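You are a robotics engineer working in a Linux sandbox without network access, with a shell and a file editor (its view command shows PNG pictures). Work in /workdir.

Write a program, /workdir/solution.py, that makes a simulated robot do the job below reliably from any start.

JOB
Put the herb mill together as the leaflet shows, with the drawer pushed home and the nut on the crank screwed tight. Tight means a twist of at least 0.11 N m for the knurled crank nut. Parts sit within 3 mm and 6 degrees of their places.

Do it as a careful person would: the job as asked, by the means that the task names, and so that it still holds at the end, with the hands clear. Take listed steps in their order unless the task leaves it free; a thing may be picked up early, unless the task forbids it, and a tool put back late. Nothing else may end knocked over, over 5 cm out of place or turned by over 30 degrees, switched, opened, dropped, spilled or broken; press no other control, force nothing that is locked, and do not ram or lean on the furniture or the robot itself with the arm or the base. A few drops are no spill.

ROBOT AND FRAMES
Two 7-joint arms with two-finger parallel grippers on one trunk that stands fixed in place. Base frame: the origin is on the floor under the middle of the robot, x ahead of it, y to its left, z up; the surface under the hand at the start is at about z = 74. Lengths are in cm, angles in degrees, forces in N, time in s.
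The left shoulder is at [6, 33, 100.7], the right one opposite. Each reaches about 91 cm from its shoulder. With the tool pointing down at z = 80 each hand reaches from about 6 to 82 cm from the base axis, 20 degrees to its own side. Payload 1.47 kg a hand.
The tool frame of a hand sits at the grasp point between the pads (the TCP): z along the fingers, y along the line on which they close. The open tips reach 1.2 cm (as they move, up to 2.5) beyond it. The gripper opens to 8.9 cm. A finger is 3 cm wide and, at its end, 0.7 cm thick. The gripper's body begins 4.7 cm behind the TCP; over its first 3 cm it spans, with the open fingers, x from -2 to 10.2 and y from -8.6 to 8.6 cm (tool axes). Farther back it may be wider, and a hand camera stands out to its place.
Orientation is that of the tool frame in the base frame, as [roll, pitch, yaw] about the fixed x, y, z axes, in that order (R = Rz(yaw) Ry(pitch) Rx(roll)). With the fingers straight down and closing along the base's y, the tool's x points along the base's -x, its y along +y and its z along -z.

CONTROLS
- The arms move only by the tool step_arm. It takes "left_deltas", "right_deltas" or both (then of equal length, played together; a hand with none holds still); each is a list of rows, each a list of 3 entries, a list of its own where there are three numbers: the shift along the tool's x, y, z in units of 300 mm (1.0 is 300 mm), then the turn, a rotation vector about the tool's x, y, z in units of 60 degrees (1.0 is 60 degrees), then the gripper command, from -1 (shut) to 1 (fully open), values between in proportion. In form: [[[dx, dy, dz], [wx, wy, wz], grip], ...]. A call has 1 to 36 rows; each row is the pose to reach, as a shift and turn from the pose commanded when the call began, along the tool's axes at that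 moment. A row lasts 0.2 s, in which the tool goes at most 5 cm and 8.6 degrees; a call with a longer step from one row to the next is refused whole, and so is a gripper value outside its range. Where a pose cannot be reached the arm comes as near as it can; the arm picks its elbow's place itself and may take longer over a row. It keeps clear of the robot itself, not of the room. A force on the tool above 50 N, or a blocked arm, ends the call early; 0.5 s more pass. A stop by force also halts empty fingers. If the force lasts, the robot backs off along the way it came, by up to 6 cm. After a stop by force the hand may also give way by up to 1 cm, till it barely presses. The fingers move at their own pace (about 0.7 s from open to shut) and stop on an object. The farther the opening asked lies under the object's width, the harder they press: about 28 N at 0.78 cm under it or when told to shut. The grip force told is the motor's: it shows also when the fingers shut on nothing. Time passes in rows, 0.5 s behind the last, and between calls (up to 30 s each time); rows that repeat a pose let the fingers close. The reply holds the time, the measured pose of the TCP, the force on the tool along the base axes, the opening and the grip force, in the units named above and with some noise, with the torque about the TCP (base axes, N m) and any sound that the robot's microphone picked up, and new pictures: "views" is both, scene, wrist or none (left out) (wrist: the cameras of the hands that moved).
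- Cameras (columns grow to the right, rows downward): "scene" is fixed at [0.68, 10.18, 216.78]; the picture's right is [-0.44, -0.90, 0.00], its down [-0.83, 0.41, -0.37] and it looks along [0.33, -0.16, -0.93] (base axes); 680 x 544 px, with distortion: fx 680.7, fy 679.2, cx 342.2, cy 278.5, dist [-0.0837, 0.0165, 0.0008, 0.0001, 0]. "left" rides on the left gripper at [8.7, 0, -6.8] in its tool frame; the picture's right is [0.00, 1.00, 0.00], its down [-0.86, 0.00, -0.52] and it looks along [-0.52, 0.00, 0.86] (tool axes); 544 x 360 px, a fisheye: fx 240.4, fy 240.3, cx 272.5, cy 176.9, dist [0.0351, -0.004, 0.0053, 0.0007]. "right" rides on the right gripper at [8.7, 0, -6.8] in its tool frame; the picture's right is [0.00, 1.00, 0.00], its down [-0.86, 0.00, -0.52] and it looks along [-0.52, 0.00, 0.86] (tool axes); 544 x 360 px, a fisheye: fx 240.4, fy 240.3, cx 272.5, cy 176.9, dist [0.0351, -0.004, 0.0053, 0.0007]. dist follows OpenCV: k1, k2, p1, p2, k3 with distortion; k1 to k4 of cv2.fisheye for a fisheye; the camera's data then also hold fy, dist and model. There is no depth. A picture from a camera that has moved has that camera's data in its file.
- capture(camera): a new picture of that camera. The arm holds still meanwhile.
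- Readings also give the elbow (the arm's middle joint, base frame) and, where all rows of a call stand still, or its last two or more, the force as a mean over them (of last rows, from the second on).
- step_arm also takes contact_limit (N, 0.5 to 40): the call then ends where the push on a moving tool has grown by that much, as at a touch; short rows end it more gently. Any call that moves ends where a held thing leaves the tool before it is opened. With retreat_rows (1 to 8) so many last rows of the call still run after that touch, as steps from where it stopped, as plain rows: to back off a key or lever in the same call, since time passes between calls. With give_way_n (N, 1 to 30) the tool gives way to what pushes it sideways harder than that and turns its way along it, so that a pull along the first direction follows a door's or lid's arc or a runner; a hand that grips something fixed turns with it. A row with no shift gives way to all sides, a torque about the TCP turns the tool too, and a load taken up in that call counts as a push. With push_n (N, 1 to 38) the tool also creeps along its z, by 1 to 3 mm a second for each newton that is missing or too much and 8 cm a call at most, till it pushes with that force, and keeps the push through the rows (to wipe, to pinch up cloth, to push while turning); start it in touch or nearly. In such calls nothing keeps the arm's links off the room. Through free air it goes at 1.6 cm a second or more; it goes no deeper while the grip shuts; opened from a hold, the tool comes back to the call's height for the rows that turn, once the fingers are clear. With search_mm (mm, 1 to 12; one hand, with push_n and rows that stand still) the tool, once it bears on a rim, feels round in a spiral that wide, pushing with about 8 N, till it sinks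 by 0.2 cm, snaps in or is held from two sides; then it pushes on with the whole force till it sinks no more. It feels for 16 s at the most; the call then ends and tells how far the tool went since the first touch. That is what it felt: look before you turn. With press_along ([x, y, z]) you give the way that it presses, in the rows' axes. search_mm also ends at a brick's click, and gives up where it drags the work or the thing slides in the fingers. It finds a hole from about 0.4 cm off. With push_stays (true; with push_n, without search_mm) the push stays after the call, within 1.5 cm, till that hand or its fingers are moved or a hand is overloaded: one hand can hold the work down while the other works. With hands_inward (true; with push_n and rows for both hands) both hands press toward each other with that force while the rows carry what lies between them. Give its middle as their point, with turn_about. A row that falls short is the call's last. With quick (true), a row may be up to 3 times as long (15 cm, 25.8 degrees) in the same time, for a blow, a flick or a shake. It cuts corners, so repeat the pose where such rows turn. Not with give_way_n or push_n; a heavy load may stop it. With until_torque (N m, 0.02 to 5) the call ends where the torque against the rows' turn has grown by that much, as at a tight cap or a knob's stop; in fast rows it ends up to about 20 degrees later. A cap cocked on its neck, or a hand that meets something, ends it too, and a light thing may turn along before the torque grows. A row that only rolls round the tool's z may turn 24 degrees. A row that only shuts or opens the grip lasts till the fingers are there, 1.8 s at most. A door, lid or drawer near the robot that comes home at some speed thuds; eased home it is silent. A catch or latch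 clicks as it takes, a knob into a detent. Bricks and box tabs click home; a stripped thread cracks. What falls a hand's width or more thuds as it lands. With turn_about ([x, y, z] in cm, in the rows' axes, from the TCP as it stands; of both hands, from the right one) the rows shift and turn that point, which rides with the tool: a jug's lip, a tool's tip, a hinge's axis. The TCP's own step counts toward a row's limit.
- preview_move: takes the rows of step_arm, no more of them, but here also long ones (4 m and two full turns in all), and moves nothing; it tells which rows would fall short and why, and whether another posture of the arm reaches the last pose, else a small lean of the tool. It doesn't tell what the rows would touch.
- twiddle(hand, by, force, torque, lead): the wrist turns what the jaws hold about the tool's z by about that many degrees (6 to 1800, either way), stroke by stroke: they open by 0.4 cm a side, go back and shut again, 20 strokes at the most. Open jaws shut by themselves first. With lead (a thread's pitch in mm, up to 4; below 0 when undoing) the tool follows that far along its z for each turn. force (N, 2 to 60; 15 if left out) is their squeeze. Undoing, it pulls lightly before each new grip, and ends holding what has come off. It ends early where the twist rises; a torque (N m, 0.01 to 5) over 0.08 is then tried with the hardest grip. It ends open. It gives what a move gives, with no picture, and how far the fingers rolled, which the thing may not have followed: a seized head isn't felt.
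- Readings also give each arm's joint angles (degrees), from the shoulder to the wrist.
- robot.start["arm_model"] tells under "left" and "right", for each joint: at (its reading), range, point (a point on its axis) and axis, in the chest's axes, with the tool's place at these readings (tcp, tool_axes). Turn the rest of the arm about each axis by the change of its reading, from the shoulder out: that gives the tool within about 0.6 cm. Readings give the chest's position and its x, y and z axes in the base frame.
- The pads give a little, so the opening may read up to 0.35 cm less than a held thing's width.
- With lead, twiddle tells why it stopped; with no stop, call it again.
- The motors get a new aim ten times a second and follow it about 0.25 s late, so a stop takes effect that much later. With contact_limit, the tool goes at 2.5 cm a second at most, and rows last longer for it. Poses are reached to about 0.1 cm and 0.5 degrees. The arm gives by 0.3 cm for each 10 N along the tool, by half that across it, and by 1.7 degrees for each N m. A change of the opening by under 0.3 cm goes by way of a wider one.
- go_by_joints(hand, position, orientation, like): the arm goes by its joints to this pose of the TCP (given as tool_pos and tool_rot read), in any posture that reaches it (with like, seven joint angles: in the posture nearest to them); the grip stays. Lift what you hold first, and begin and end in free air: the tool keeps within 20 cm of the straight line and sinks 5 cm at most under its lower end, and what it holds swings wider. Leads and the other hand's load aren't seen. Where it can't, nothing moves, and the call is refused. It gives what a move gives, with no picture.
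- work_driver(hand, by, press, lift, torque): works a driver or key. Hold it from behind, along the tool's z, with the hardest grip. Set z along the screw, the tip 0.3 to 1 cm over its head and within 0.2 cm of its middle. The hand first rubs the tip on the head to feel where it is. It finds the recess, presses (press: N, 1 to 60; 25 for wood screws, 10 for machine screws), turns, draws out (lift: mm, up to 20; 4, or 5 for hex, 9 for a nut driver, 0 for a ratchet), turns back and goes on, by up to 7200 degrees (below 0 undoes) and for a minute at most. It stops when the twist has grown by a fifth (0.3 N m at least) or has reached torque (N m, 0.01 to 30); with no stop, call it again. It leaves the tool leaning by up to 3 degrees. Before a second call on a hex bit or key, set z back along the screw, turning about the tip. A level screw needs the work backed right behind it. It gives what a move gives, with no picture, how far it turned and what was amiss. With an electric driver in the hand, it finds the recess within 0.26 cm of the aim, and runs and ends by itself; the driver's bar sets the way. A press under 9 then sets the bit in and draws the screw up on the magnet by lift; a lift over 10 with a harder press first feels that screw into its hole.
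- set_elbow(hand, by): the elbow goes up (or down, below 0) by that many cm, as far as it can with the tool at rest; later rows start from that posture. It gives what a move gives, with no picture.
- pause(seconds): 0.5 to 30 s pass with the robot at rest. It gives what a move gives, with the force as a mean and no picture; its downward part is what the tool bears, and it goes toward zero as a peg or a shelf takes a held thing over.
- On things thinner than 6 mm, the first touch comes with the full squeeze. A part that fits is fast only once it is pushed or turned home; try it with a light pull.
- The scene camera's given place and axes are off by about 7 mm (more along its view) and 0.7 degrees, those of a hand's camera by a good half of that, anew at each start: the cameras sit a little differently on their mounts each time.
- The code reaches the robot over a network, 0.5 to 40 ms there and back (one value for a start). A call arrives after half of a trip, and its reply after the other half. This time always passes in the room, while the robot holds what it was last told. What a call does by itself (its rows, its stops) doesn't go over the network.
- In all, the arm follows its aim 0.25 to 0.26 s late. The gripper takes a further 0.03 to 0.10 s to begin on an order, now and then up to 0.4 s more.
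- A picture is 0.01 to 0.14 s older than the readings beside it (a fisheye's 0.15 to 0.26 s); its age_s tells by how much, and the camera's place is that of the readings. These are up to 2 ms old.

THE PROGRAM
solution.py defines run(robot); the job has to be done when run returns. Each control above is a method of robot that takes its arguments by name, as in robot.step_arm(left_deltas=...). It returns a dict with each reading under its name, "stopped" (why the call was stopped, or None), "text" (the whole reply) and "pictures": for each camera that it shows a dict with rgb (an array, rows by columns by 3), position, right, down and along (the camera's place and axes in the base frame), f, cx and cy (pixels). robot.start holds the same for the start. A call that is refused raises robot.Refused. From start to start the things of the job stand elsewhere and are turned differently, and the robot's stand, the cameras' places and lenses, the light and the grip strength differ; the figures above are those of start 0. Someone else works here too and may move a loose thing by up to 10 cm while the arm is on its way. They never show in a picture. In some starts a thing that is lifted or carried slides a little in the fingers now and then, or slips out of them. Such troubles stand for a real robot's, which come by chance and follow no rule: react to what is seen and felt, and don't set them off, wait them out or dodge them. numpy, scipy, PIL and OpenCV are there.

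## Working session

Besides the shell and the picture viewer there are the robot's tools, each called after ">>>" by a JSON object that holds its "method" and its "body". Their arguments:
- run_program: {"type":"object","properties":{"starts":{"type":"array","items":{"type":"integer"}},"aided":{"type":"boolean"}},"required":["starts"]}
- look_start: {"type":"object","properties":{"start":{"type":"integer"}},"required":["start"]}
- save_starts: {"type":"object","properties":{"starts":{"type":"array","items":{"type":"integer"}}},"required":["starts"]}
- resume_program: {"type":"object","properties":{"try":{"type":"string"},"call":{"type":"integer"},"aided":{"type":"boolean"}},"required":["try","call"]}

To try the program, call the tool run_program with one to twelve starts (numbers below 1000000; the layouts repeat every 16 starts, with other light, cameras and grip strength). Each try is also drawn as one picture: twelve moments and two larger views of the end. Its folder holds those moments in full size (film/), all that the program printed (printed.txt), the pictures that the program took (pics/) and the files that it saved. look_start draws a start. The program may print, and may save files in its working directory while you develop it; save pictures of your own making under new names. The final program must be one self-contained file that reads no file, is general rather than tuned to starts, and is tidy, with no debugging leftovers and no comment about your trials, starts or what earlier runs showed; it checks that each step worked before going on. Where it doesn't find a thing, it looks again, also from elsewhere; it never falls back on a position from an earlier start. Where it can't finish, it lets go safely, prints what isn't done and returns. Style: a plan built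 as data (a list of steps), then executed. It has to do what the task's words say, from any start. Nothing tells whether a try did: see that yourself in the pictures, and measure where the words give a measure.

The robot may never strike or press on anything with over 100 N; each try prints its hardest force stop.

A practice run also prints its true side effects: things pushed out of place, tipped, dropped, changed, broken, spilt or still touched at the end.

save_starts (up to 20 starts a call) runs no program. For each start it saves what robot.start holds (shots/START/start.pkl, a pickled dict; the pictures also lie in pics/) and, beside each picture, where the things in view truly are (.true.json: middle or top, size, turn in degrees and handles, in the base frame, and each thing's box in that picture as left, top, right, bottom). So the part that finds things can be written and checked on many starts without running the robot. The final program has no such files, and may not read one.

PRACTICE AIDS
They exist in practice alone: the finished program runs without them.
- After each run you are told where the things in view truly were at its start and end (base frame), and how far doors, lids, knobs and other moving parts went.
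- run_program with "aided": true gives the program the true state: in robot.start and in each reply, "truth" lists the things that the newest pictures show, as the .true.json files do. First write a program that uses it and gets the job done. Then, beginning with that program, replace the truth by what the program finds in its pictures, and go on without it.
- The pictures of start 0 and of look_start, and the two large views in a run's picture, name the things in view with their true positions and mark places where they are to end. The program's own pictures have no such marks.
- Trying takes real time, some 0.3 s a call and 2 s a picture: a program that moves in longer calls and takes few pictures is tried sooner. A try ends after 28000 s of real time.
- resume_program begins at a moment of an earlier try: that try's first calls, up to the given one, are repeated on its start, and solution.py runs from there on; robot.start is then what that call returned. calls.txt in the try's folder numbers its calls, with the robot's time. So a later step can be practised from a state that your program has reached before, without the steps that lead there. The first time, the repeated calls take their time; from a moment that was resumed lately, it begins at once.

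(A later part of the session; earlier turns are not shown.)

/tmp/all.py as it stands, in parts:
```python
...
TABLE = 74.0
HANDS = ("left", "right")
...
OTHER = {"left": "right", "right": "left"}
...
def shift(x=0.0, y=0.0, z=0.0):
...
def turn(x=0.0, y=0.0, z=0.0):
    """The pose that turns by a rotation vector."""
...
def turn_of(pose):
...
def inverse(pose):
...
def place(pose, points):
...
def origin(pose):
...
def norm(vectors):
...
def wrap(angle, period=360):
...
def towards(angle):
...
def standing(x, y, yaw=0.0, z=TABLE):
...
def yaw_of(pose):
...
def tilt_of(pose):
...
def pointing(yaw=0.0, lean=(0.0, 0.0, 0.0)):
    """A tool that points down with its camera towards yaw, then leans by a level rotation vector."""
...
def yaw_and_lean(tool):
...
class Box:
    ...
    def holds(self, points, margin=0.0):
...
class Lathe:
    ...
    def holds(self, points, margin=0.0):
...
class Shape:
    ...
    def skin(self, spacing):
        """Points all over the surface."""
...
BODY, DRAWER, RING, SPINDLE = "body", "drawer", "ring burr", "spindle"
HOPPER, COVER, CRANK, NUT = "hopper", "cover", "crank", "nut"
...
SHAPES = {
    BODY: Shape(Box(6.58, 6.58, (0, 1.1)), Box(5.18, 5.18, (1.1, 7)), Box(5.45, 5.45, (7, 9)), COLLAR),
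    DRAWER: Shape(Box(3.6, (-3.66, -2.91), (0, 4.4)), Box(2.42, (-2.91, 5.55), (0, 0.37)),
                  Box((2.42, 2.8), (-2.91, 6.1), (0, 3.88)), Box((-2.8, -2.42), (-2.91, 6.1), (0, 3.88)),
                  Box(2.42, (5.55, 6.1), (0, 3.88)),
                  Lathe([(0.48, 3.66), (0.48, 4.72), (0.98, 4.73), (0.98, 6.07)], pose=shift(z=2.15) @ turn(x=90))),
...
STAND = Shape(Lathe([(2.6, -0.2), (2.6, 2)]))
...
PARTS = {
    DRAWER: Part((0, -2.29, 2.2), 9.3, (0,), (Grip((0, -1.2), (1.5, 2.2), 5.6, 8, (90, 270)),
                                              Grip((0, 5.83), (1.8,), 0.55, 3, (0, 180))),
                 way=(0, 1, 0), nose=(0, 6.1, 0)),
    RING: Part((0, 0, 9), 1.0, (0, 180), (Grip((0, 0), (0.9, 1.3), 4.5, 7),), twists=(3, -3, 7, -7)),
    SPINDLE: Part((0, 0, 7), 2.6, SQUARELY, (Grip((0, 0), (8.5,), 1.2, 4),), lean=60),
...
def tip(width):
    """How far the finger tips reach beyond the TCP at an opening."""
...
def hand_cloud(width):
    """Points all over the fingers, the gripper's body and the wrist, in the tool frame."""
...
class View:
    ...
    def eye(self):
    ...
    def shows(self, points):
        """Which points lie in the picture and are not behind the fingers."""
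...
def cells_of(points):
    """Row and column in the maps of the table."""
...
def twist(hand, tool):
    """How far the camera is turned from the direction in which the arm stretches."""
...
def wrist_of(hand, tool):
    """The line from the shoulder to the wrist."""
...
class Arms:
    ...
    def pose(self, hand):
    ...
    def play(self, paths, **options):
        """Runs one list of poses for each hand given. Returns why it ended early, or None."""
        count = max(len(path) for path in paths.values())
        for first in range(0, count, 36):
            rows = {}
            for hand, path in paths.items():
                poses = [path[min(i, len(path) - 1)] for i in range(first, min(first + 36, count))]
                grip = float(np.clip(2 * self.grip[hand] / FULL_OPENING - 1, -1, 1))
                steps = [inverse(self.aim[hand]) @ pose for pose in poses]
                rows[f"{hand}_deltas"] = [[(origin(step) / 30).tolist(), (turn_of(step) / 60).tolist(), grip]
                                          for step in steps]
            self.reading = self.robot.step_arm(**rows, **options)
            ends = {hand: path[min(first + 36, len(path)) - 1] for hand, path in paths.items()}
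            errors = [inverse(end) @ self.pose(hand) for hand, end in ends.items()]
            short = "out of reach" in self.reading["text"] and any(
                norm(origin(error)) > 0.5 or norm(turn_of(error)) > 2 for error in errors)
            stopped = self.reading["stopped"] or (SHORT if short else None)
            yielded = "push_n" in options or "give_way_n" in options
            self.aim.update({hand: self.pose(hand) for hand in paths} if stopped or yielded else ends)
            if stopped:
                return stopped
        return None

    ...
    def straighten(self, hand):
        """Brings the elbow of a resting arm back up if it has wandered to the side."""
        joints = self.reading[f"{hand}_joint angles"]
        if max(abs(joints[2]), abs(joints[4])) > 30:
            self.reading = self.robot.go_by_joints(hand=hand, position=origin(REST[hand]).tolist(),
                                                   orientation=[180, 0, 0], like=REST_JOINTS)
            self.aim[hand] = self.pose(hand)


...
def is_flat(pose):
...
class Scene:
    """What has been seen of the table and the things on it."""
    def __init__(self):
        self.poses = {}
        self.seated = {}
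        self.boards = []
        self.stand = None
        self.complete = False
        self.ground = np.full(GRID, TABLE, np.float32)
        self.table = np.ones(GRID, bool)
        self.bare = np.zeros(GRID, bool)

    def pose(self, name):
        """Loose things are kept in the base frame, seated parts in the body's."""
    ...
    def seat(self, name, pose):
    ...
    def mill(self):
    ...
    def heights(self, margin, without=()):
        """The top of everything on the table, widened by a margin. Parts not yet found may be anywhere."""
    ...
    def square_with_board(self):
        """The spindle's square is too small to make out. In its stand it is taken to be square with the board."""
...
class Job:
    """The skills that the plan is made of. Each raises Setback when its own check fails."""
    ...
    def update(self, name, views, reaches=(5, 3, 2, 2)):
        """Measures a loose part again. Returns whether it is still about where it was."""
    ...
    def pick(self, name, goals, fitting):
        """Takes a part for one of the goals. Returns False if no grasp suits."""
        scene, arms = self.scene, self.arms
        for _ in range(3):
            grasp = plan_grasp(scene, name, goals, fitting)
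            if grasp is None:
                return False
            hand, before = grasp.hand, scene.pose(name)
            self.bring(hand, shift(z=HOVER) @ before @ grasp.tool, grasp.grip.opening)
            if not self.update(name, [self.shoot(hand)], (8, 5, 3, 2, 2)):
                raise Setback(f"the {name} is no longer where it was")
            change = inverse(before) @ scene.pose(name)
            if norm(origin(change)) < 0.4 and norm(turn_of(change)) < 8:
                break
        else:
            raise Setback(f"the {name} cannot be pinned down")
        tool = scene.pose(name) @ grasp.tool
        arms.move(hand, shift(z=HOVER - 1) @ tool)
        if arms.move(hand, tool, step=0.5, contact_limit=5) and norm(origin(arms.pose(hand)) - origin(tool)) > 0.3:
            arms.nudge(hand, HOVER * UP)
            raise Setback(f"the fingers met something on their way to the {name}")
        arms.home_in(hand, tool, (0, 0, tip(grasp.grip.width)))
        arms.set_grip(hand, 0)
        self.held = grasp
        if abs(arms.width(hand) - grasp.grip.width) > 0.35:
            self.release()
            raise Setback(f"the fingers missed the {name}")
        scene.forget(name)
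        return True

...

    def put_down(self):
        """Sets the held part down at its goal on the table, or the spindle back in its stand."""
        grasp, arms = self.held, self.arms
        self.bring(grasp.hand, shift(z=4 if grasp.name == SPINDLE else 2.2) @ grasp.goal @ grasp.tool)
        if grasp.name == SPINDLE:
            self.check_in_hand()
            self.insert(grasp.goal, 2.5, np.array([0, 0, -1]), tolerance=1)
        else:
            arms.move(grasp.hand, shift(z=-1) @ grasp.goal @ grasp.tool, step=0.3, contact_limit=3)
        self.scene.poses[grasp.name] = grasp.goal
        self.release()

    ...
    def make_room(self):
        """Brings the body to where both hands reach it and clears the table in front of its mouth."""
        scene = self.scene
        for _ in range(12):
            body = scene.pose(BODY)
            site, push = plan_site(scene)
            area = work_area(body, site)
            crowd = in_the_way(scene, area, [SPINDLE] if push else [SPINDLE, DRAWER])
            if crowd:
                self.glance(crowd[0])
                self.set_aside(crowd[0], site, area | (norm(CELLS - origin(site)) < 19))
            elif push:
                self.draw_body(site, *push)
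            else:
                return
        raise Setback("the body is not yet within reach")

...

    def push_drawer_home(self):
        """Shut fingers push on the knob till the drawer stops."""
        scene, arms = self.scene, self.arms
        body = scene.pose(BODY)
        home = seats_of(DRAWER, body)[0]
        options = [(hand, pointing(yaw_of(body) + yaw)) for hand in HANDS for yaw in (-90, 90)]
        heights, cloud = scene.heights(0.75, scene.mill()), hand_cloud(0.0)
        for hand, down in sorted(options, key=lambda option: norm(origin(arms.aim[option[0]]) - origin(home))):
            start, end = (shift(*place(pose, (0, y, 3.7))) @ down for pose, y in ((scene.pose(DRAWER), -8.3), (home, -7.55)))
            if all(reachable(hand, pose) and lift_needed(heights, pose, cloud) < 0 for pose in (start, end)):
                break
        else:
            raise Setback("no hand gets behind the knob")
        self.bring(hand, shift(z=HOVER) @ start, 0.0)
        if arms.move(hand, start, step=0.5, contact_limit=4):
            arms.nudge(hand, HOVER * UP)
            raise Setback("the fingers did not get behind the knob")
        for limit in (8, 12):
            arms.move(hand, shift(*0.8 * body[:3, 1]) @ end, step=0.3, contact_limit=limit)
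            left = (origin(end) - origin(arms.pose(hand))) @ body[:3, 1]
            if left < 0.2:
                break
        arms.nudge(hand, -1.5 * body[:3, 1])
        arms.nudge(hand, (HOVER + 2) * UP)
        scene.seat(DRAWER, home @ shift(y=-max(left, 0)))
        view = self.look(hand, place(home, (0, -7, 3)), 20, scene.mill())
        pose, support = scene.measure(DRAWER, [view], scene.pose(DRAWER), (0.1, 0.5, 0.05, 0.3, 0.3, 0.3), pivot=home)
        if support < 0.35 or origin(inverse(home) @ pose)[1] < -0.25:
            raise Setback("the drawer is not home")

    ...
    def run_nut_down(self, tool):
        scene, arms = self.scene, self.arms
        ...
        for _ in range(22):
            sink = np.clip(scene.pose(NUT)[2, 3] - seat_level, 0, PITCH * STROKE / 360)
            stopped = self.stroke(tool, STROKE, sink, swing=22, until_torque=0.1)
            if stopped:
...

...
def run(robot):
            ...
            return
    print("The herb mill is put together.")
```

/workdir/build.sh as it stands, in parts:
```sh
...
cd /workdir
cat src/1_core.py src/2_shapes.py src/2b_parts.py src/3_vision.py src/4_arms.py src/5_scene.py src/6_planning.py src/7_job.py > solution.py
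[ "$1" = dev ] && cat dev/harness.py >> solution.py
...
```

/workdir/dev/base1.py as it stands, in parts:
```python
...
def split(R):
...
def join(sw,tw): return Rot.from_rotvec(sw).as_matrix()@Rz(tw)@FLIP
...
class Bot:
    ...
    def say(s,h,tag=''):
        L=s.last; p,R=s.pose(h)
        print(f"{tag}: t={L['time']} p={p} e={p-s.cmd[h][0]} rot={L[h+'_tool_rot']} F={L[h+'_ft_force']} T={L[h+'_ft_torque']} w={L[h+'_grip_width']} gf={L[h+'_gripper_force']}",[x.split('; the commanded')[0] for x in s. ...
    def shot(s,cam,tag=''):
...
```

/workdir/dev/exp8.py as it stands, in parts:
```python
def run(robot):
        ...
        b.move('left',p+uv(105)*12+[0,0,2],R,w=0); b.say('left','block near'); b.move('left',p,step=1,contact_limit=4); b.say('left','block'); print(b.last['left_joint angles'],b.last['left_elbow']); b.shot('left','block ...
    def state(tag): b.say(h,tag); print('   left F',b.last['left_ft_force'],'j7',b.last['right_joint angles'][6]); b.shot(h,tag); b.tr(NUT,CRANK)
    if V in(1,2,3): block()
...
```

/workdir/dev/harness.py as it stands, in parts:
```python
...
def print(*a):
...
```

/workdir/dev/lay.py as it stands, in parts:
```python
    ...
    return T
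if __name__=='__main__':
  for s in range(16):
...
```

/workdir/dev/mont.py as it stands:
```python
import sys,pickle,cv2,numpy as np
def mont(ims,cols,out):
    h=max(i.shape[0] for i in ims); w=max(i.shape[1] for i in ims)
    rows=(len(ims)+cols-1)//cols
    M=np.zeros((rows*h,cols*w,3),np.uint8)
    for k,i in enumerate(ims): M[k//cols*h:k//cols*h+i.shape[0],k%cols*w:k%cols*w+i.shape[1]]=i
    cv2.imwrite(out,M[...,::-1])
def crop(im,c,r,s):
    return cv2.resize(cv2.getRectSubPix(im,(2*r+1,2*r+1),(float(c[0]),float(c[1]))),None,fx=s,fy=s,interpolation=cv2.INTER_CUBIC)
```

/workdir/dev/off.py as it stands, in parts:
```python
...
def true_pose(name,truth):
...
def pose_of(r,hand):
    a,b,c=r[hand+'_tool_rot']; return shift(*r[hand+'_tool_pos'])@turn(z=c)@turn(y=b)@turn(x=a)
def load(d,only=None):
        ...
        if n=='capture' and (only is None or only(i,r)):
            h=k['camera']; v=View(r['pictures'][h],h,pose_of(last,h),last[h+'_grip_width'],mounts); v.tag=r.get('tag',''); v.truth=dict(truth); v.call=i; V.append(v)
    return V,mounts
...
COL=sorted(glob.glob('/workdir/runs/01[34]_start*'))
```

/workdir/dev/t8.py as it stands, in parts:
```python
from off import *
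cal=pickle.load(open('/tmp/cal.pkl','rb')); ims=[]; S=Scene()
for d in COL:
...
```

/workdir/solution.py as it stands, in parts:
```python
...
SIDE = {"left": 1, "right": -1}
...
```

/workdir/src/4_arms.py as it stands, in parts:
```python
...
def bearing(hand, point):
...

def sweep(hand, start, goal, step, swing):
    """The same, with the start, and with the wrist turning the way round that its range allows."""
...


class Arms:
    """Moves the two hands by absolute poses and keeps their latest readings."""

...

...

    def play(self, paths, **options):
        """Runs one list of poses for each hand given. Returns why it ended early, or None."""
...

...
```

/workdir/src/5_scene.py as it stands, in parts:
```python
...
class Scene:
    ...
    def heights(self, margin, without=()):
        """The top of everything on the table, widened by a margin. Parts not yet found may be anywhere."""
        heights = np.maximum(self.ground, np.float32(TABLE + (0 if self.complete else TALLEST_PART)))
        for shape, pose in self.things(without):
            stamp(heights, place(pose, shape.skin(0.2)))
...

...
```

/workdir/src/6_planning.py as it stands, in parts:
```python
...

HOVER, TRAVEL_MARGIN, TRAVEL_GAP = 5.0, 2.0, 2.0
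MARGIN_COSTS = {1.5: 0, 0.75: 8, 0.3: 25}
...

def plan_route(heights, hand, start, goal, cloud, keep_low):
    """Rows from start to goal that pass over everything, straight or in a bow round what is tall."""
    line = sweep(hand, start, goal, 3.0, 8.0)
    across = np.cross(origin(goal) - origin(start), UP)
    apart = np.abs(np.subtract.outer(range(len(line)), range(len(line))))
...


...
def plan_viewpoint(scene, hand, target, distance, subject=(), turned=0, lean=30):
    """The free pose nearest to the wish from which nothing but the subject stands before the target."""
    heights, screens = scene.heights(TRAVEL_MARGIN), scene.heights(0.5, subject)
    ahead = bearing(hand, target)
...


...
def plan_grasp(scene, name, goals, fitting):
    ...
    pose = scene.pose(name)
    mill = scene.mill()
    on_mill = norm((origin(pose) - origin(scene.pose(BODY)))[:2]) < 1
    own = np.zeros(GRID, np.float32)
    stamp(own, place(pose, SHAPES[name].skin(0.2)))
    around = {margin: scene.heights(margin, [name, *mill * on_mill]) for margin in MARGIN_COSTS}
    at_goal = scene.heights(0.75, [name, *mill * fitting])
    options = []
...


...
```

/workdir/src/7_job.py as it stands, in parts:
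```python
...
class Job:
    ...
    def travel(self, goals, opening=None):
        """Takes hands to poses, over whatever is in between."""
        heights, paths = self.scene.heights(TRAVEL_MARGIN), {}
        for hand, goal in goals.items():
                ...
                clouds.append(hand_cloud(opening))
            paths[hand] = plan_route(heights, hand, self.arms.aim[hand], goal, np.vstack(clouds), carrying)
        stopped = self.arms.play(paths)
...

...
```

View /workdir/start0/pics/000_scene.png

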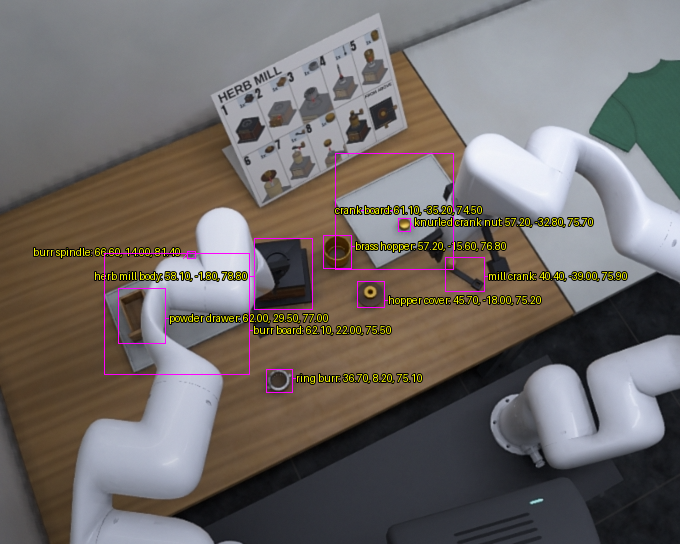

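```bash
cd /workdir/dev && cat > fake.py <<'E'
"""kinematic stand-in: vision replaced by truth"""
from off import *
import off, copy, traceback
from scipy.spatial.transform import Rotation as Rot
SC={}
for k in (0,1): SC.update(pickle.load(open(f'/tmp/scenes{k}.pkl','rb')))
SC={int(d.split('start')[1])%16:v for d,v in SC.items()}
cal=pickle.load(open('/tmp/cal.pkl','rb'))
LENS=dict(f=240.4,fy=240.3,cx=272.5,cy=176.9,dist=[0.0351,-0.004,0.0053,0.0007])
class Refused(Exception): pass
class Fake:
    Refused=Refused
    def __init__(s,lay,seed=0,verbose=False):
        s.D,s.T=SC[lay]; s.rng=np.random.default_rng(seed+100*lay); s.verbose=verbose
        s.P={n:p.copy() for n,p in s.D['poses'].items()}; s.P[BODY]=true_pose(BODY,s.T)
        if is_flat(s.P[RING]): s.P[RING]=true_pose(RING,s.T)
        st=pickle.load(open(f'/workdir/shots/{lay}/start.pkl','rb'))
        s.tool={h:pose_of(st,h) for h in HANDS}; s.aim=dict(s.tool); s.w={h:8.9 for h in HANDS}; s.hold={}; s.t=0; s.calls=0; s.pics=0; s.notes=[]; s.turned=0; s.on=set(); s.minsep=99
        if seed: s.displace()
        s.start=s.reply(None)
    def displace(s):
        n=s.rng.choice([DRAWER,RING,HOPPER,COVER,CRANK,NUT,BODY])
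        S=Scene(); S.__dict__.update(s.D); S.poses=s.P
        for _ in range(200):
            p=shift(*s.rng.uniform(3,10)*towards(s.rng.uniform(0,360)))@s.P[n]@turn(z=s.rng.uniform(-25,25)); pts=place(p,SHAPES[n].points); g=S.ground[cells_of(pts)]
            if g.max()==g.min()<75 and (S.heights(0.5,[n])[cells_of(pts)]<75).all() if setattr(S,'complete',True) is None else 0:
                if S.table[cells_of(pts)].all() and (n!=BODY or g.max()==74): s.P[n]=standing(*origin(p)[:2],yaw_of(p),g.max()); s.note(f'displaced {n}',False); return
    def note(s,m,bad=True):
        if m not in s.notes[-3:]: s.notes.append(m)
        if s.verbose: print(f'[{s.t:.0f}]',m)
    def reply(s,stopped,text=''):
        r=dict(time=s.t,stopped=stopped,text=text)
        for h in HANDS:
            r[h+'_tool_pos']=origin(s.tool[h]).tolist(); r[h+'_tool_rot']=Rot.from_matrix(s.tool[h][:3,:3]).as_euler('xyz',degrees=True).tolist(); r[h+'_grip_width']=s.w[h]; r[h+'_joint angles']=[0]*7
            r[h+'_ft_force']=[0,0,0]; r[h+'_ft_torque']=[0,0,0]
        return r
    def capture(s,camera): s.pics+=1; s.t+=.5; return dict(pictures={camera:dict(rgb=np.zeros((360,544,3),np.uint8),**LENS)})
    def things(s,skip):
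        return [(n,SHAPES[n],p) for n,p in s.P.items() if n not in skip]+[('stand',STAND,s.D['stand'])]
    def collide(s,h,careful):
        held=s.hold.get(h); cl=place(s.tool[h],hand_cloud(round(s.w[h],1)))
        tag=sys._getframe(); names=[]
        while tag: names.append(tag.f_code.co_name); tag=tag.f_back
        ctx='/'.join(n for n in names[::-1] if hasattr(Job,n))
        for what,pts in [('hand',cl)]+([(held[0],place(s.P[held[0]],SHAPES[held[0]].skin(.4)))] if held else []):
            if (s.D['ground'][cells_of(pts)]-pts[:,2]).max()>(0.02 if what=='hand' else .45): s.note(f'HIT {h} {what} ground in {ctx}')
            for n,sh,p in s.things([held[0]] if held else []):
                if what!='hand' and (careful or (n=='stand' and what==SPINDLE) or not names.count('travel')): continue
                if norm(pts-origin(p)).min()<15 and sh.holds(place(inverse(p),pts),-.08).any():
                    if n==BODY and 'draw_body' in ctx and 'travel' not in ctx or n==DRAWER and 'push_drawer' in ctx and 'travel' not in ctx: continue
                    s.note(f'HIT {h} {what} {n} in {ctx}')
        o=place(s.tool[OTHER[h]],hand_cloud(round(s.w[OTHER[h]],1)))[::9]
        if norm(origin(s.tool['left'])-origin(s.tool['right']))<45:
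            from scipy.spatial import cKDTree
            d=cKDTree(o).query(cl[::5])[0].min(); s.minsep=min(s.minsep,d)
            if d<2: s.note(f'HANDS {d:.0f} in {ctx}')
        return ctx
    def step_arm(s,left_deltas=None,right_deltas=None,**o):
        s.calls+=1; R={h:r for h,r in (('left',left_deltas),('right',right_deltas)) if r}; base=dict(s.aim); stopped=None; text=''
        for h,r in R.items():
            assert 1<=len(r)<=36; prev=np.eye(4)
            for a,b,g in r:
                p=shift(*np.array(a)*30)@turn(*np.array(b)*60); d=inverse(prev)@p; rv=turn_of(d); prev=p
                if norm(origin(d))>5 or norm(rv)>(24 if norm(rv[:2])<.01 else 8.6): raise Refused(f'step too long {origin(d)} {rv}')
        for i in range(len(next(iter(R.values())))):
            dt=.2
            for h,r in R.items():
                a,b,g=r[i]; p=base[h]@shift(*np.array(a)*30)@turn(*np.array(b)*60); d=origin(p)-origin(s.tool[h])
                if 'contact_limit' in o: dt=max(dt,norm(d)/2.5)
                if norm(wrist_of(h,p))>63.8: text='out of reach'; s.note(f'FAR {h} {norm(wrist_of(h,p)):.0f} '+s.collide(h,1))
                if abs(twist(h,p))>170: s.note(f'TWIST {h} '+s.collide(h,1))
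                held=s.hold.get(h)
                if held:
                    n,rel=held; q=p@rel
                    if 'contact_limit' in o:
                        onmill=norm((origin(q)-origin(s.P[BODY]))[:2])<1 and n!=DRAWER
                        floor=TABLE+(PARTS[n].seat[2]+(.82 if n==NUT else 0)) if onmill else 75 if n==SPINDLE else s.D['ground'][cells_of(origin(q))]
                        if q[2,3]<floor and d[2]<-.01: p=shift(z=floor-q[2,3])@p; stopped='force'
                        if n==NUT and onmill and d[2]>0 and s.turned>100: p=s.tool[h]; stopped='force'
                    if n==NUT and norm((origin(q)-origin(s.P[BODY]))[:2])<1:
                        by=turn_of(inverse(s.tool[h])@p)[2]; s.turned+=by
                        if s.turned>2300 and 'until_torque' in o: stopped='torque'
                        if s.turned>2600 and 'until_torque' not in o: s.P[CRANK]=shift(*origin(s.P[CRANK]))@turn(z=yaw_of(s.P[CRANK])-by)
                    s.P[n]=p@rel
                s.tool[h]=s.aim[h]=p; want=(g+1)/2*8.9
                if held and want>s.w[h]: del s.hold[h]; s.w[h]=want
                elif not held:
                    if want<s.w[h]-.01 and len(r)==1:
                        for n in PARTS:
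                            for gr in PARTS[n].grips:
                                loc=place(inverse(s.P[n]),place(p,(0,0,tip(gr.width))))
                                if norm(loc[:2]-gr.spot)<.5 and min(abs(loc[2]-np.array(gr.heights)))<.35 and want<gr.width<s.w[h] and h not in s.hold: s.hold[h]=(n,inverse(p)@s.P[n]); s.w[h]=gr.width; s.t+=.7
                    if h not in s.hold: s.w[h]=want
                ctx=s.collide(h,'contact_limit' in o)
                if ctx.endswith('draw_body') and abs(d[2])<.01 and not o and norm(d)<.61 and len(r)>2:
                    s.pushed=getattr(s,'pushed',0)+norm(d)
                    if s.pushed>1.3: s.P[BODY]=shift(*d)@s.P[BODY]
                if ctx.endswith('draw_body') and 'contact_limit' in o: s.pushed=0
                if ctx.endswith('push_drawer_home') and 'contact_limit' in o and abs(d[2])<.01:
                    y=place(inverse(s.P[BODY]),origin(p))[1]+7.55
                    if y>-2.29: s.tool[h]=s.aim[h]=shift(*(-2.29-y)*s.P[BODY][:3,1])@p; y=-2.29; stopped='force'
                    s.P[DRAWER]=s.P[BODY]@shift(0,max(y,place(inverse(s.P[BODY]),origin(s.P[DRAWER]))[1]),2.2)
            s.t+=dt
            if stopped: break
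        s.t+=.5
        return s.reply(stopped,text)
    def twiddle(s,hand,**o): s.t+=10; s.turned=3000; s.hold.pop(hand,None); s.w[hand]=3.6; return s.reply('the twist at the wrist rose to the torque asked for')
F=None
def measure(self,name,views,pose,slack,reaches=(5,3,2,2),pivot=None,held=()):
    p=F.P[name]; vis=any(v.shows(place(p,SHAPES[name].points)).mean()>.25 for v in views)
    if not vis: F.note(f'UNSEEN {name} in {sys._getframe(1).f_code.co_name}')
    if name in (HOPPER,COVER,NUT) and tilt_of(p)<.1 and tilt_of(pose)<.1: p=standing(*origin(p)[:2],yaw_of(pose),p[2,3])
    if name==CRANK and abs(wrap(yaw_of(p)-yaw_of(pose)))>12: return pose,.1
    return (p.copy(),.8) if norm(origin(p)-origin(pose))<1.6 else (pose,.1)
def map_table(self,views):
    for k in ('ground','table','bare','boards'): setattr(self,k,F.D[k])
    F.t+=2.5
def find_parts(self,views,least):
    F.t+=12
    for n in PARTS:
        if n not in self.seated: self.poses[n]=F.P[n].copy()
    if SPINDLE not in self.seated: self.square_with_board()
    return []
Scene.measure=measure; Scene.map_table=map_table; Scene.find_parts=find_parts; Scene.search_body=lambda s,v:F.P[BODY].copy(); Scene.best_turn=lambda s,n,v,p,c:p
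off.fit=lambda views,shape,pose,*a,**k:(F.P[BODY].copy(),.8)
off.label_evidence=lambda v,b:float(b[:3,0]@F.P[BODY][:3,0])
def go(lay,seed=0,verbose=False):
    global F
    F=Fake(lay,seed,verbose); off.print=lambda m:F.note('> '+m); t=time.time(); log=[]
    for k in ('pick','draw_body','put_down'):
        if not hasattr(Job,'_'+k):
            setattr(Job,'_'+k,getattr(Job,k))
    def pick(s,name,goals,fitting):
        r=s._pick(name,goals,fitting)
        if r: log.append(f"{name[:3]}{'' if fitting else '~'}{s.held.hand[0].upper()}"+(f"{tilt_of(turn(x=180)@s.held.tool):.0f}" if tilt_of(turn(x=180)@s.held.tool)>1 else ''))
        return r
    def draw(s,site,hand,a,b): log.append(f'push{hand[0].upper()}{norm(origin(site)-origin(s.scene.pose(BODY))):.0f}'); return s._draw_body(site,hand,a,b)
    Job.pick=pick; Job.draw_body=draw
    try: run(F)
    except Exception: F.note(traceback.format_exc())
    B=F.P[BODY]; e=max(norm(origin(F.P[n])-place(B,PARTS[n].seat)) for n in PARTS)
    print(f'L{lay} s{seed} t={F.t:.0f} calls={F.calls} pics={F.pics} cpu={time.time()-t:.0f} err={e:.2f} crank={wrap(yaw_of(F.P[CRANK])-yaw_of(B)):.0f} site=({B[0,3]:.0f},{B[1,3]:.0f}) sep={F.minsep:.0f}',' '.join(log))
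    for m in F.notes[:14]:
        if 'put together' not in m: print('      ',m)
    sys.stdout.flush()
if __name__=='__main__':
    for seed in eval(sys.argv[2]) if len(sys.argv)>2 else [0]:
        for lay in eval(sys.argv[1]): go(lay,seed,len(sys.argv)>3)
E
timeout 550 python3 fake.py '[0]'
```

```text
L0 s0 t=163 calls=38 pics=48 cpu=11 err=47.69 crank=-43 site=(58,-2) sep=13 
       TWIST right survey/park/travel
       > find the body and the parts: the left hand finds no place to look from
       > Not done: find the body and the parts; slide the drawer into the body; push the drawer home; seat the ring burr in the notches; set the spindle through the ring; put the hopper on; put the cover on; put the crank on the square; start the nut on its thread; screw the nut tight; turn the crank to the side; check the finished mill
```

```bash
cd /workdir/dev && cat col1.py | head -30; python3 - <<'E'
from off import *
for s in range(16):
    st=pickle.load(open(f'/workdir/shots/{s}/start.pkl','rb'))
    print(s,*[f"{h} {np.array(st[h+'_tool_pos'])} tw {twist(h,pose_of(st,h)):.0f} {np.round(st[h+'_joint angles'])}" for h in HANDS])
for d in COL[:16:2]:
    L=pickle.load(open(d+'/rec.pkl','rb')); print(d[-7:],[ (np.round(L[i][2]['left_joint angles']),np.round(L[i][2]['right_joint angles'])) for i in (1,)],L[1][2]['text'][-200:].split('\n')[-1])
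E
```

```text
MOUNT = np.array([[0, -0.8558, -0.5173, 8.68], [1, 0, 0, 0], [0, -0.5173, 0.8558, -6.76], [0, 0, 0, 1]])
def aimed(target, distance, R):
    eye = R @ MOUNT
    return shift(*target - distance * eye[:3, 2] - origin(eye)) @ R
def run(robot):
    A = Arms(robot)
    def both(goals):
        A.play({h: A.between(h, A.aim[h], g, 4.5, 8) + [g] for h, g in goals.items()})
    def shot(h, tag):
        robot.capture(camera=h); robot.log[-1][2]['tag'] = tag
        print(tag, h, origin(A.pose(h)), round(twist(h, A.pose(h))), round(stretch(h, A.pose(h)), 1), A.reading[h + '_joint angles'], 'reach' in A.reading['text'], A.reading['stopped'])
    def go(h, g, zs):
        a = A.aim[h]; a2 = shift(z=max(0, zs - a[2, 3])) @ a; g2 = shift(z=max(0, zs - g[2, 3])) @ g
        A.play({h: A.between(h, a, a2, 4.5, 8) + A.between(h, a2, g2, 4.5, 8) + A.between(h, g2, g, 4.5, 8) + [g]})
    for x, y, d in ((45, 43, 36), (68, 43, 34), (68, 15, 34), (45, 15, 36)):
        both({h: aimed(np.array([x, y * SIDE[h], TABLE]), d, pointing(0, leaning(31, 0))) for h in HANDS})
        for h in HANDS: shot(h, 'survey')
    both(REST)
    for h in HANDS:
        B = true_pose(BODY); c = origin(B) + [0, 0, 6]; b = bearing(h, c)
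        for tw, l0 in ((85, 10), (0, 45), (-85, 10)):
            for l in range(l0, 70, 5):
                g = aimed(c, 22, pointing(b + tw, leaning(l, b)))
                if reachable(h, g): break
            go(h, g, 0); shot(h, 'cal')
        names = [n for n in (DRAWER, RING, SPINDLE, HOPPER, COVER, CRANK, NUT) if true_pose(n) is not None and min(HANDS, key=lambda k: norm(origin(true_pose(n)) - SHOULDER[k])) == h]
        for n in names:
            P = true_pose(n); c = place(P, SHAPES[n].middle); b = bearing(h, c)
0 left [ 45.66   7.61 103.64] tw -147 [  28.   -2.    5.  107.    0.   74. -147.] right [ 36.01 -29.03 110.95] tw 173 [  75.  -50.  -38.  121.  -29.  101. -138.]
1 left [ 43.97  14.44 105.71] tw -154 [  82.  -18.  -49.  114.  -14.   79. -142.] right [ 34.56 -61.1  112.24] tw -135 [-42. -14.  -2. 106.  -0.  88. 136.]
2 left [ 41.56  20.36 103.67] tw -160 [  38.  -21.  -16.  125.   -6.   75. -155.] right [ 42.17 -19.08 108.49] tw 159 [  82.  -29.  -46.  115.  -20.   86. -140.]
3 left [ 41.1   21.25 105.61] tw -161 [  38.  -22.  -16.  123.   -6.   78. -156.] right [ 41.87 -19.7  105.03] tw 160 [  81.  -31.  -48.  121.  -23.   82. -139.]
4 left [ 39.04   2.78 109.52] tw -138 [  43.   -6.   -0.  102.    0.   84. -138.] right [ 45.85 -41.37 104.45] tw -168 [-60. -20.  42. 118.  13.  77. 157.]
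5 left [ 36.25  14.77 109.08] tw -149 [  61.  -27.  -23.  120.  -10.   85. -139.] right [ 43.4  -16.08 103.56] tw 156 [  83.  -22.  -50.  119.  -17.   76. -141.]
6 left [ 37.45  11.47 108.68] tw -146 [  52.  -20.  -15.  116.   -5.   83. -141.] right [ 35.94 -15.58 111.05] tw 150 [  61.  -28.  -22.  117.  -10.   89. -139.]
7 left [ 40.02  23.19 110.89] tw -164 [  61.  -29.  -33.  116.  -15.   90. -148.] right [ 43.59 -15.6  104.67] tw 155 [  86.  -22.  -52.  117.  -18.   78. -140.]
8 left [ 44.05  29.84 105.31] tw -175 [  68.  -32.  -49.  121.  -24.   83. -153.] right [ 45.54  -8.29 101.74] tw 148 [  28.   -2.    4.  111.    0.   71. -148.]
9 left [ 46.27  -0.94 108.4 ] tw -140 [  26.   10.   16.   86.   -3.   85. -138.] right [ 41.75 -43.4  111.31] tw -164 [-72. -29.  41. 112.  18.  91. 146.]
10 left [ 41.72  20.07 107.19] tw -160 [  85.  -34.  -49.  118.  -25.   86. -136.] right [ 45.05 -10.68 103.51] tw 150 [  30.   -6.   -0.  112.    0.   74. -150.]
11 left [ 38.48   7.37 111.95] tw -142 [  33.  -12.    4.  104.    1.   87. -142.] right [ 37.34 -27.34 111.75] tw 170 [  76.  -46.  -39.  118.  -27.   99. -139.]
12 left [ 43.    17.1  106.86] tw -157 [  39.  -15.  -14.  116.   -4.   79. -153.] right [ 43.69 -25.81 107.68] tw 169 [  90.  -43.  -54.  115.  -34.   93. -137.]
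13 left [ 37.2   27.54 110.01] tw -170 [  33.  -32.  -16.  123.   -8.   88. -161.] right [ 43.79 -15.01 106.4 ] tw 155 [  86.  -21.  -51.  113.  -16.   81. -140.]
14 left [ 34.43  18.65 110.42] tw -153 [  63.  -35.  -25.  122.  -14.   90. -138.] right [ 43.84 -14.84 103.2 ] tw 154 [  85.  -20.  -51.  118.  -16.   75. -141.]
15 left [ 40.07  23.15 105.13] tw -164 [  68.  -34.  -39.  126.  -21.   82. -144.] right [ 36.68 -13.74 111.2 ] tw 148 [  56.  -23.  -18.  115.   -7.   88. -141.]
start16 [(array([-17., -43.,  -3., 160.,  13.,  35., -28.]), array([-17., -44.,  -3., 160.,  14.,  35., -29.]))] chest axes: [[1.0, 0.0, 0.0], [0.0, 1.0, 0.0], [0.0, 0.0, 1.0]]
start18 [(array([  0., -46., -20., 160.,  -9.,  35., -12.]), array([ 12., -50., -32., 159., -26.,  37.,   1.]))] chest axes: [[1.0, 0.0, 0.0001], [0.0, 1.0, 0.0], [-0.0001, 0.0, 1.0]]
start20 [(array([-14., -44.,  -6., 160.,  10.,  35., -26.]), array([-10., -44., -10., 160.,   4.,  34., -22.]))] chest axes: [[1.0, 0.0, 0.0], [0.0, 1.0, 0.0], [0.0, 0.0, 1.0]]
start22 [(array([ -1., -45., -19., 160.,  -7.,  34., -13.]), array([ 20., -54., -39., 158., -37.,  41.,   8.]))] chest axes: [[1.0, 0.0, 0.0001], [0.0, 1.0, 0.0], [-0.0001, 0.0, 1.0]]
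start25 [(array([-16., -43.,  -3., 160.,  14.,  35., -29.]), array([  2., -46., -22., 160., -12.,  35., -10.]))] chest axes: [[1.0, 0.0, 0.0], [0.0, 1.0, 0.0], [0.0, 0.0, 1.0]]
start27 [(array([ -6., -44., -14., 160.,   0.,  34., -19.]), array([ 12., -50., -32., 159., -26.,  38.,   0.]))] chest axes: [[1.0, 0.0, 0.0], [0.0, 1.0, 0.0], [0.0, 0.0, 1.0]]
start29 [(array([ 17., -52., -36., 158., -33.,  40.,   5.]), array([ -4., -45., -16., 160.,  -4.,  35., -16.]))] chest axes: [[1.0, 0.0, 0.0], [0.0, 1.0, 0.0], [0.0, 0.0, 1.0]]
start31 [(array([  7., -48., -27., 159., -18.,  36.,  -5.]), array([ -4., -45., -16., 160.,  -4.,  34., -16.]))] chest axes: [[1.0, 0.0, 0.0], [0.0, 1.0, 0.0], [0.0, 0.0, 1.0]]
```

```bash
cd /workdir && python3 - <<'E'
import re
def sub(f,a,b,n=1):
    s=open(f).read(); assert s.count(a)>=1,(f,a); assert n==0 or s.count(a)==n,(f,a,s.count(a)); open(f,'w').write(s.replace(a,b))
f='src/4_arms.py'
s=open(f).read(); i=s.index('def sweep('); j=s.index('class Arms:'); s=s[:i]+s[j:]
s=s.replace('''    def play(self''','''    def sweep(self, hand, goal):
        """The poses from here to a goal, with the wrist turning the way round that its range allows."""
        start, wrist = self.aim[hand], SIDE[hand] * self.reading[f"{hand}_joint angles"][6]
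        yaw = wrist + wrap(twist(hand, start) - wrist) + bearing(hand, origin(start))
        roll = twist(hand, goal) + bearing(hand, origin(goal)) - yaw
        lean = yaw_and_lean(start)[1]
        line, tipping = origin(goal) - origin(start), yaw_and_lean(goal)[1] - lean
        count = int(np.ceil(max(norm(line) / 3, np.hypot(norm(tipping), abs(roll) + norm(tipping) / 3) / 8, 1)))
        return [shift(*origin(start) + t * line) @ pointing(yaw + t * roll, lean + t * tipping)
                for t in np.linspace(0, 1, count + 1)]

    def play(self''')
open(f,'w').write(s)
f='src/6_planning.py'
sub(f,'''def plan_route(heights, hand, start, goal, cloud, keep_low):
    """Rows from start to goal that pass over everything, straight or in a bow round what is tall."""
    line = sweep(hand, start, goal, 3.0, 8.0)
''','''def plan_route(heights, hand, line, cloud, keep_low):
    """Rows that follow a line of poses but pass over everything, straight or in a bow round what is tall."""
    start, goal = line[0], line[-1]
''')
sub(f,'scene.heights(TRAVEL_MARGIN), scene.heights(0.5, subject)','scene.ceiling(), scene.heights(0.5, subject)')
sub(f,'HOVER, TRAVEL_MARGIN, TRAVEL_GAP = 5.0, 2.0, 2.0','HOVER, TRAVEL_GAP = 5.0, 2.0')
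f='src/7_job.py'
sub(f,'self.scene.heights(TRAVEL_MARGIN)','self.scene.ceiling()',2)
sub(f,'plan_route(heights, hand, self.arms.aim[hand], goal,','plan_route(heights, hand, self.arms.sweep(hand, goal),')
f='src/5_scene.py'
sub(f,'''        """The top of everything on the table, widened by a margin. Parts not yet found may be anywhere."""
        heights = np.maximum(self.ground, np.float32(TABLE + (0 if self.complete else TALLEST_PART)))
''','''        """The top of everything on the table, widened by a margin."""
        heights = self.ground.copy()
''')
sub(f,'''    def map_table(self''','''    def ceiling(self):
        """What a travelling hand stays above. Parts not yet found may be anywhere."""
        return np.maximum(self.heights(2.0), np.float32(TABLE + (0 if self.complete else TALLEST_PART)))

    def map_table(self''')
f='dev/fake.py'
sub(f,"r[h+'_joint angles']=[0]*7","r[h+'_joint angles']=[0]*6+[SIDE[h]*twist(h,s.tool[h])]")
sub(f,"if abs(twist(h,p))>170:","if abs(twist(h,p))>170 and s.calls>2:")
E
cat > /tmp/sub.py <<'E'
def sub(f,a,b,n=1):
    f='/workdir/'+f
    s=open(f).read(); assert s.count(a)>=1,(f,a); assert n==0 or s.count(a)==n,(f,a,s.count(a)); open(f,'w').write(s.replace(a,b))
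E
cp /tmp/sub.py dev/sub.py; cd dev; timeout 550 python3 fake.py '[0]'
```

```text
L0 s0 t=155 calls=33 pics=22 cpu=8 err=45.77 crank=-43 site=(48,0) sep=13 pushR10
       Traceback (most recent call last):
  File "/workdir/dev/fake.py", line 139, in go
    try: run(F)
         ~~~^^^
  File "/tmp/all.py", line 1713, in run
    if not attempt(job, step):
           ~~~~~~~^^^^^^^^^^^
  File "/tmp/all.py", line 1703, in attempt
    step.skill(job, *step.arguments)
    ~~~~~~~~~~^^^^^^^^^^^^^^^^^^^^^^
  File "/tmp/all.py", line 1439, in slide_drawer_in
    self.fetch(DRAWER, lambda: seats_of(DRAWER, scene.pose(BODY)))
    ~~~~~~~~~~^^^^^^^^^^^^^^^^^^^^^^^^^^^^^^^^^^^^^^^^^^^^^^^^^^^^
  File "/tmp/all.py", line 1375, in fetch
    if (is_flat(scene.pose(name)) or name == SPINDLE) and self.pick(name, goals, fitting=True):
                                                          ~~~~~~~~~^^^^^^^^^^^^^^^^^^^^^^^^^^^
  File "/workdir/dev/fake.py", line 134, in pick
    r=s._pick(name,goals,fitting)
  File "/tmp/all.py", line 1276, in pick
    grasp = plan_grasp(scene, name, goals, fitting)
  File "/tmp/all.py", line 981, in plan_grasp
    around = {margin: scene.heights(margin, [name, *mill * on_mill]) for margin in MARGIN_COSTS}
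                                                    ~~~~~^~~~~~~~~
TypeError: can't multiply sequence by non-int of type 'numpy.bool'
```

```bash
cd /workdir/dev && python3 - <<'E'
from sub import sub
sub('src/6_planning.py','''    mill = scene.mill()
    on_mill = norm((origin(pose) - origin(scene.pose(BODY)))[:2]) < 1
''','''    on_mill = norm((origin(pose) - origin(scene.pose(BODY)))[:2]) < 1
''')
sub('src/6_planning.py','[name, *mill * on_mill]','[name, *scene.mill()] if on_mill else [name]')
sub('src/6_planning.py','[name, *mill * fitting]','[name, *scene.mill()] if fitting else [name]')
E
timeout 550 python3 fake.py '[0]'
```

```text
L0 s0 t=553 calls=218 pics=56 cpu=22 err=0.07 crank=4 site=(48,0) sep=1 pushR10 dra~L draL rinR spiL hopR covR craR nutR
       UNSEEN body in present
       HANDS 1 in tighten_nut/run_nut_down/stroke
       HANDS 2 in tighten_nut/run_nut_down/stroke
       HANDS 1 in tighten_nut/leave_nut
       HANDS 2 in tighten_nut/leave_nut
```

```bash
cd /workdir/dev && python3 - <<'E'
from sub import sub
sub('dev/fake.py',"F.note(f'UNSEEN {name} in {sys._getframe(1).f_code.co_name}')","F.note(f'UNSEEN {name} {max(v.shows(place(p,SHAPES[name].points)).mean() for v in views):.2f} in {sys._getframe(1).f_code.co_name} {[x[0] for x in F.hold.values()]}')")
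sub('dev/fake.py',"if d<2: s.note","if d<1: s.note")
E
(timeout 570 python3 fake.py 'range(0,16,2)' > /tmp/f0.txt 2>&1 & timeout 570 python3 fake.py 'range(1,16,2)' > /tmp/f1.txt 2>&1; wait); cat /tmp/f0.txt /tmp/f1.txt
```

```text
L0 s0 t=553 calls=218 pics=56 cpu=23 err=0.07 crank=4 site=(48,0) sep=1 pushR10 dra~L draL rinR spiL hopR covR craR nutR
       UNSEEN body 0.11 in present ['drawer']
       HANDS 1 in tighten_nut/run_nut_down/stroke
L2 s0 t=707 calls=253 pics=99 cpu=30 err=49.87 crank=-13 site=(52,4) sep=1 cra~R pushL9 dra~L dra~L8 dra~L8 dra~L8 dra~L8 dra~L8 dra~L8 dra~L8 dra~L8 dra~L8 dra~L8 dra~L8 dra~L8 dra~L8 dra~L8 dra~L8 dra~L8 dra~L8
       > slide the drawer into the body: the drawer cannot be taken the right way
       > Not done: slide the drawer into the body; push the drawer home; seat the ring burr in the notches; set the spindle through the ring; put the hopper on; put the cover on; put the crank on the square; start the nut on its thread; screw the nut tight; turn the crank to the side; check the finished mill
L4 s0 t=503 calls=204 pics=51 cpu=20 err=0.07 crank=4 site=(59,-4) sep=2 rin~R dra~L16 draL rinL spiL hopR covR craR nutR
L6 s0 t=488 calls=204 pics=51 cpu=17 err=0.07 crank=3 site=(54,-3) sep=1 dra~L draR rin~L8 rinL spiL hopL covR craR nutR
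       UNSEEN body 0.11 in present ['drawer']
L8 s0 t=509 calls=206 pics=51 cpu=14 err=0.07 crank=4 site=(43,10) sep=1 dra~L draR rinL spiL hopL covR craL nut~R16 nutR
L10 s0 t=555 calls=224 pics=58 cpu=20 err=0.07 crank=4 site=(52,10) sep=1 hop~L pushL9 draL rin~L16 rinL spiL hopR covR craR nutR
       UNSEEN body 0.11 in present ['drawer']
       HANDS 1 in tighten_nut/run_nut_down/stroke
L12 s0 t=508 calls=210 pics=52 cpu=15 err=0.07 crank=4 site=(45,-0) sep=1 draL rin~L8 rinL spiL hopR covR cra~R craR nutR
       HANDS 1 in tighten_nut/run_nut_down/stroke
L14 s0 t=607 calls=246 pics=62 cpu=30 err=0.07 crank=4 site=(52,10) sep=1 dra~L cra~R pushL19 draL rin~L16 rinL spiL hopR cov~R16 covR craR nutR
       UNSEEN body 0.11 in present ['drawer']
       HANDS 1 in tighten_nut/run_nut_down/stroke
L1 s0 t=582 calls=236 pics=60 cpu=24 err=0.07 crank=4 site=(60,0) sep=1 pushR10 draL rin~L24 rinL spiL hopR cov~R16 covR cra~R16 craR nutR
       HIT right hand cover in mount/fetch/set_aside/put_down/release
L3 s0 t=504 calls=206 pics=51 cpu=16 err=0.07 crank=4 site=(58,-1) sep=1 hop~R draL rinR spiL hopL covR cra~L8 craR nutR
L5 s0 t=573 calls=230 pics=59 cpu=24 err=0.07 crank=4 site=(52,10) sep=1 pushL10 draL rin~L8 rinL spiL hopR cov~L8 covR cra~L craR nutR
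       HANDS 1 in tighten_nut/run_nut_down/stroke
L7 s0 t=600 calls=241 pics=61 cpu=29 err=0.07 crank=4 site=(56,6) sep=1 rin~L cra~L pushL21 draL rinL spiL hopR cov~L24 covR craR nut~R8 nutR
       UNSEEN body 0.11 in present ['drawer']
       HANDS 1 in tighten_nut/run_nut_down/stroke
L9 s0 t=539 calls=214 pics=56 cpu=17 err=0.07 crank=4 site=(60,0) sep=1 rin~R pushR9 draL rinL spiL hopR covR craR nutR
L11 s0 t=531 calls=210 pics=55 cpu=18 err=0.07 crank=4 site=(56,-6) sep=0 pushR11 draL rin~R rinL spiL hopR covR craL nutR
       HANDS 1 in mount/fetch/pick/pick/bring/travel
       HANDS 0 in mount/fetch/pick/pick/bring/travel
       HANDS 1 in mount/fetch/pick/pick
       HANDS 1 in mount/present/bring/travel
L13 s0 t=568 calls=228 pics=59 cpu=21 err=0.07 crank=4 site=(56,6) sep=1 cra~L pushL17 draL rin~L rinL spiL hop~R24 hopR covR craL nutR
       HANDS 1 in tighten_nut/run_nut_down/stroke
L15 s0 t=546 calls=216 pics=56 cpu=25 err=0.07 crank=4 site=(48,14) sep=1 pushL9 draL rinL spiL hopR covR cra~R craR nutR
       UNSEEN body 0.11 in present ['drawer']
```

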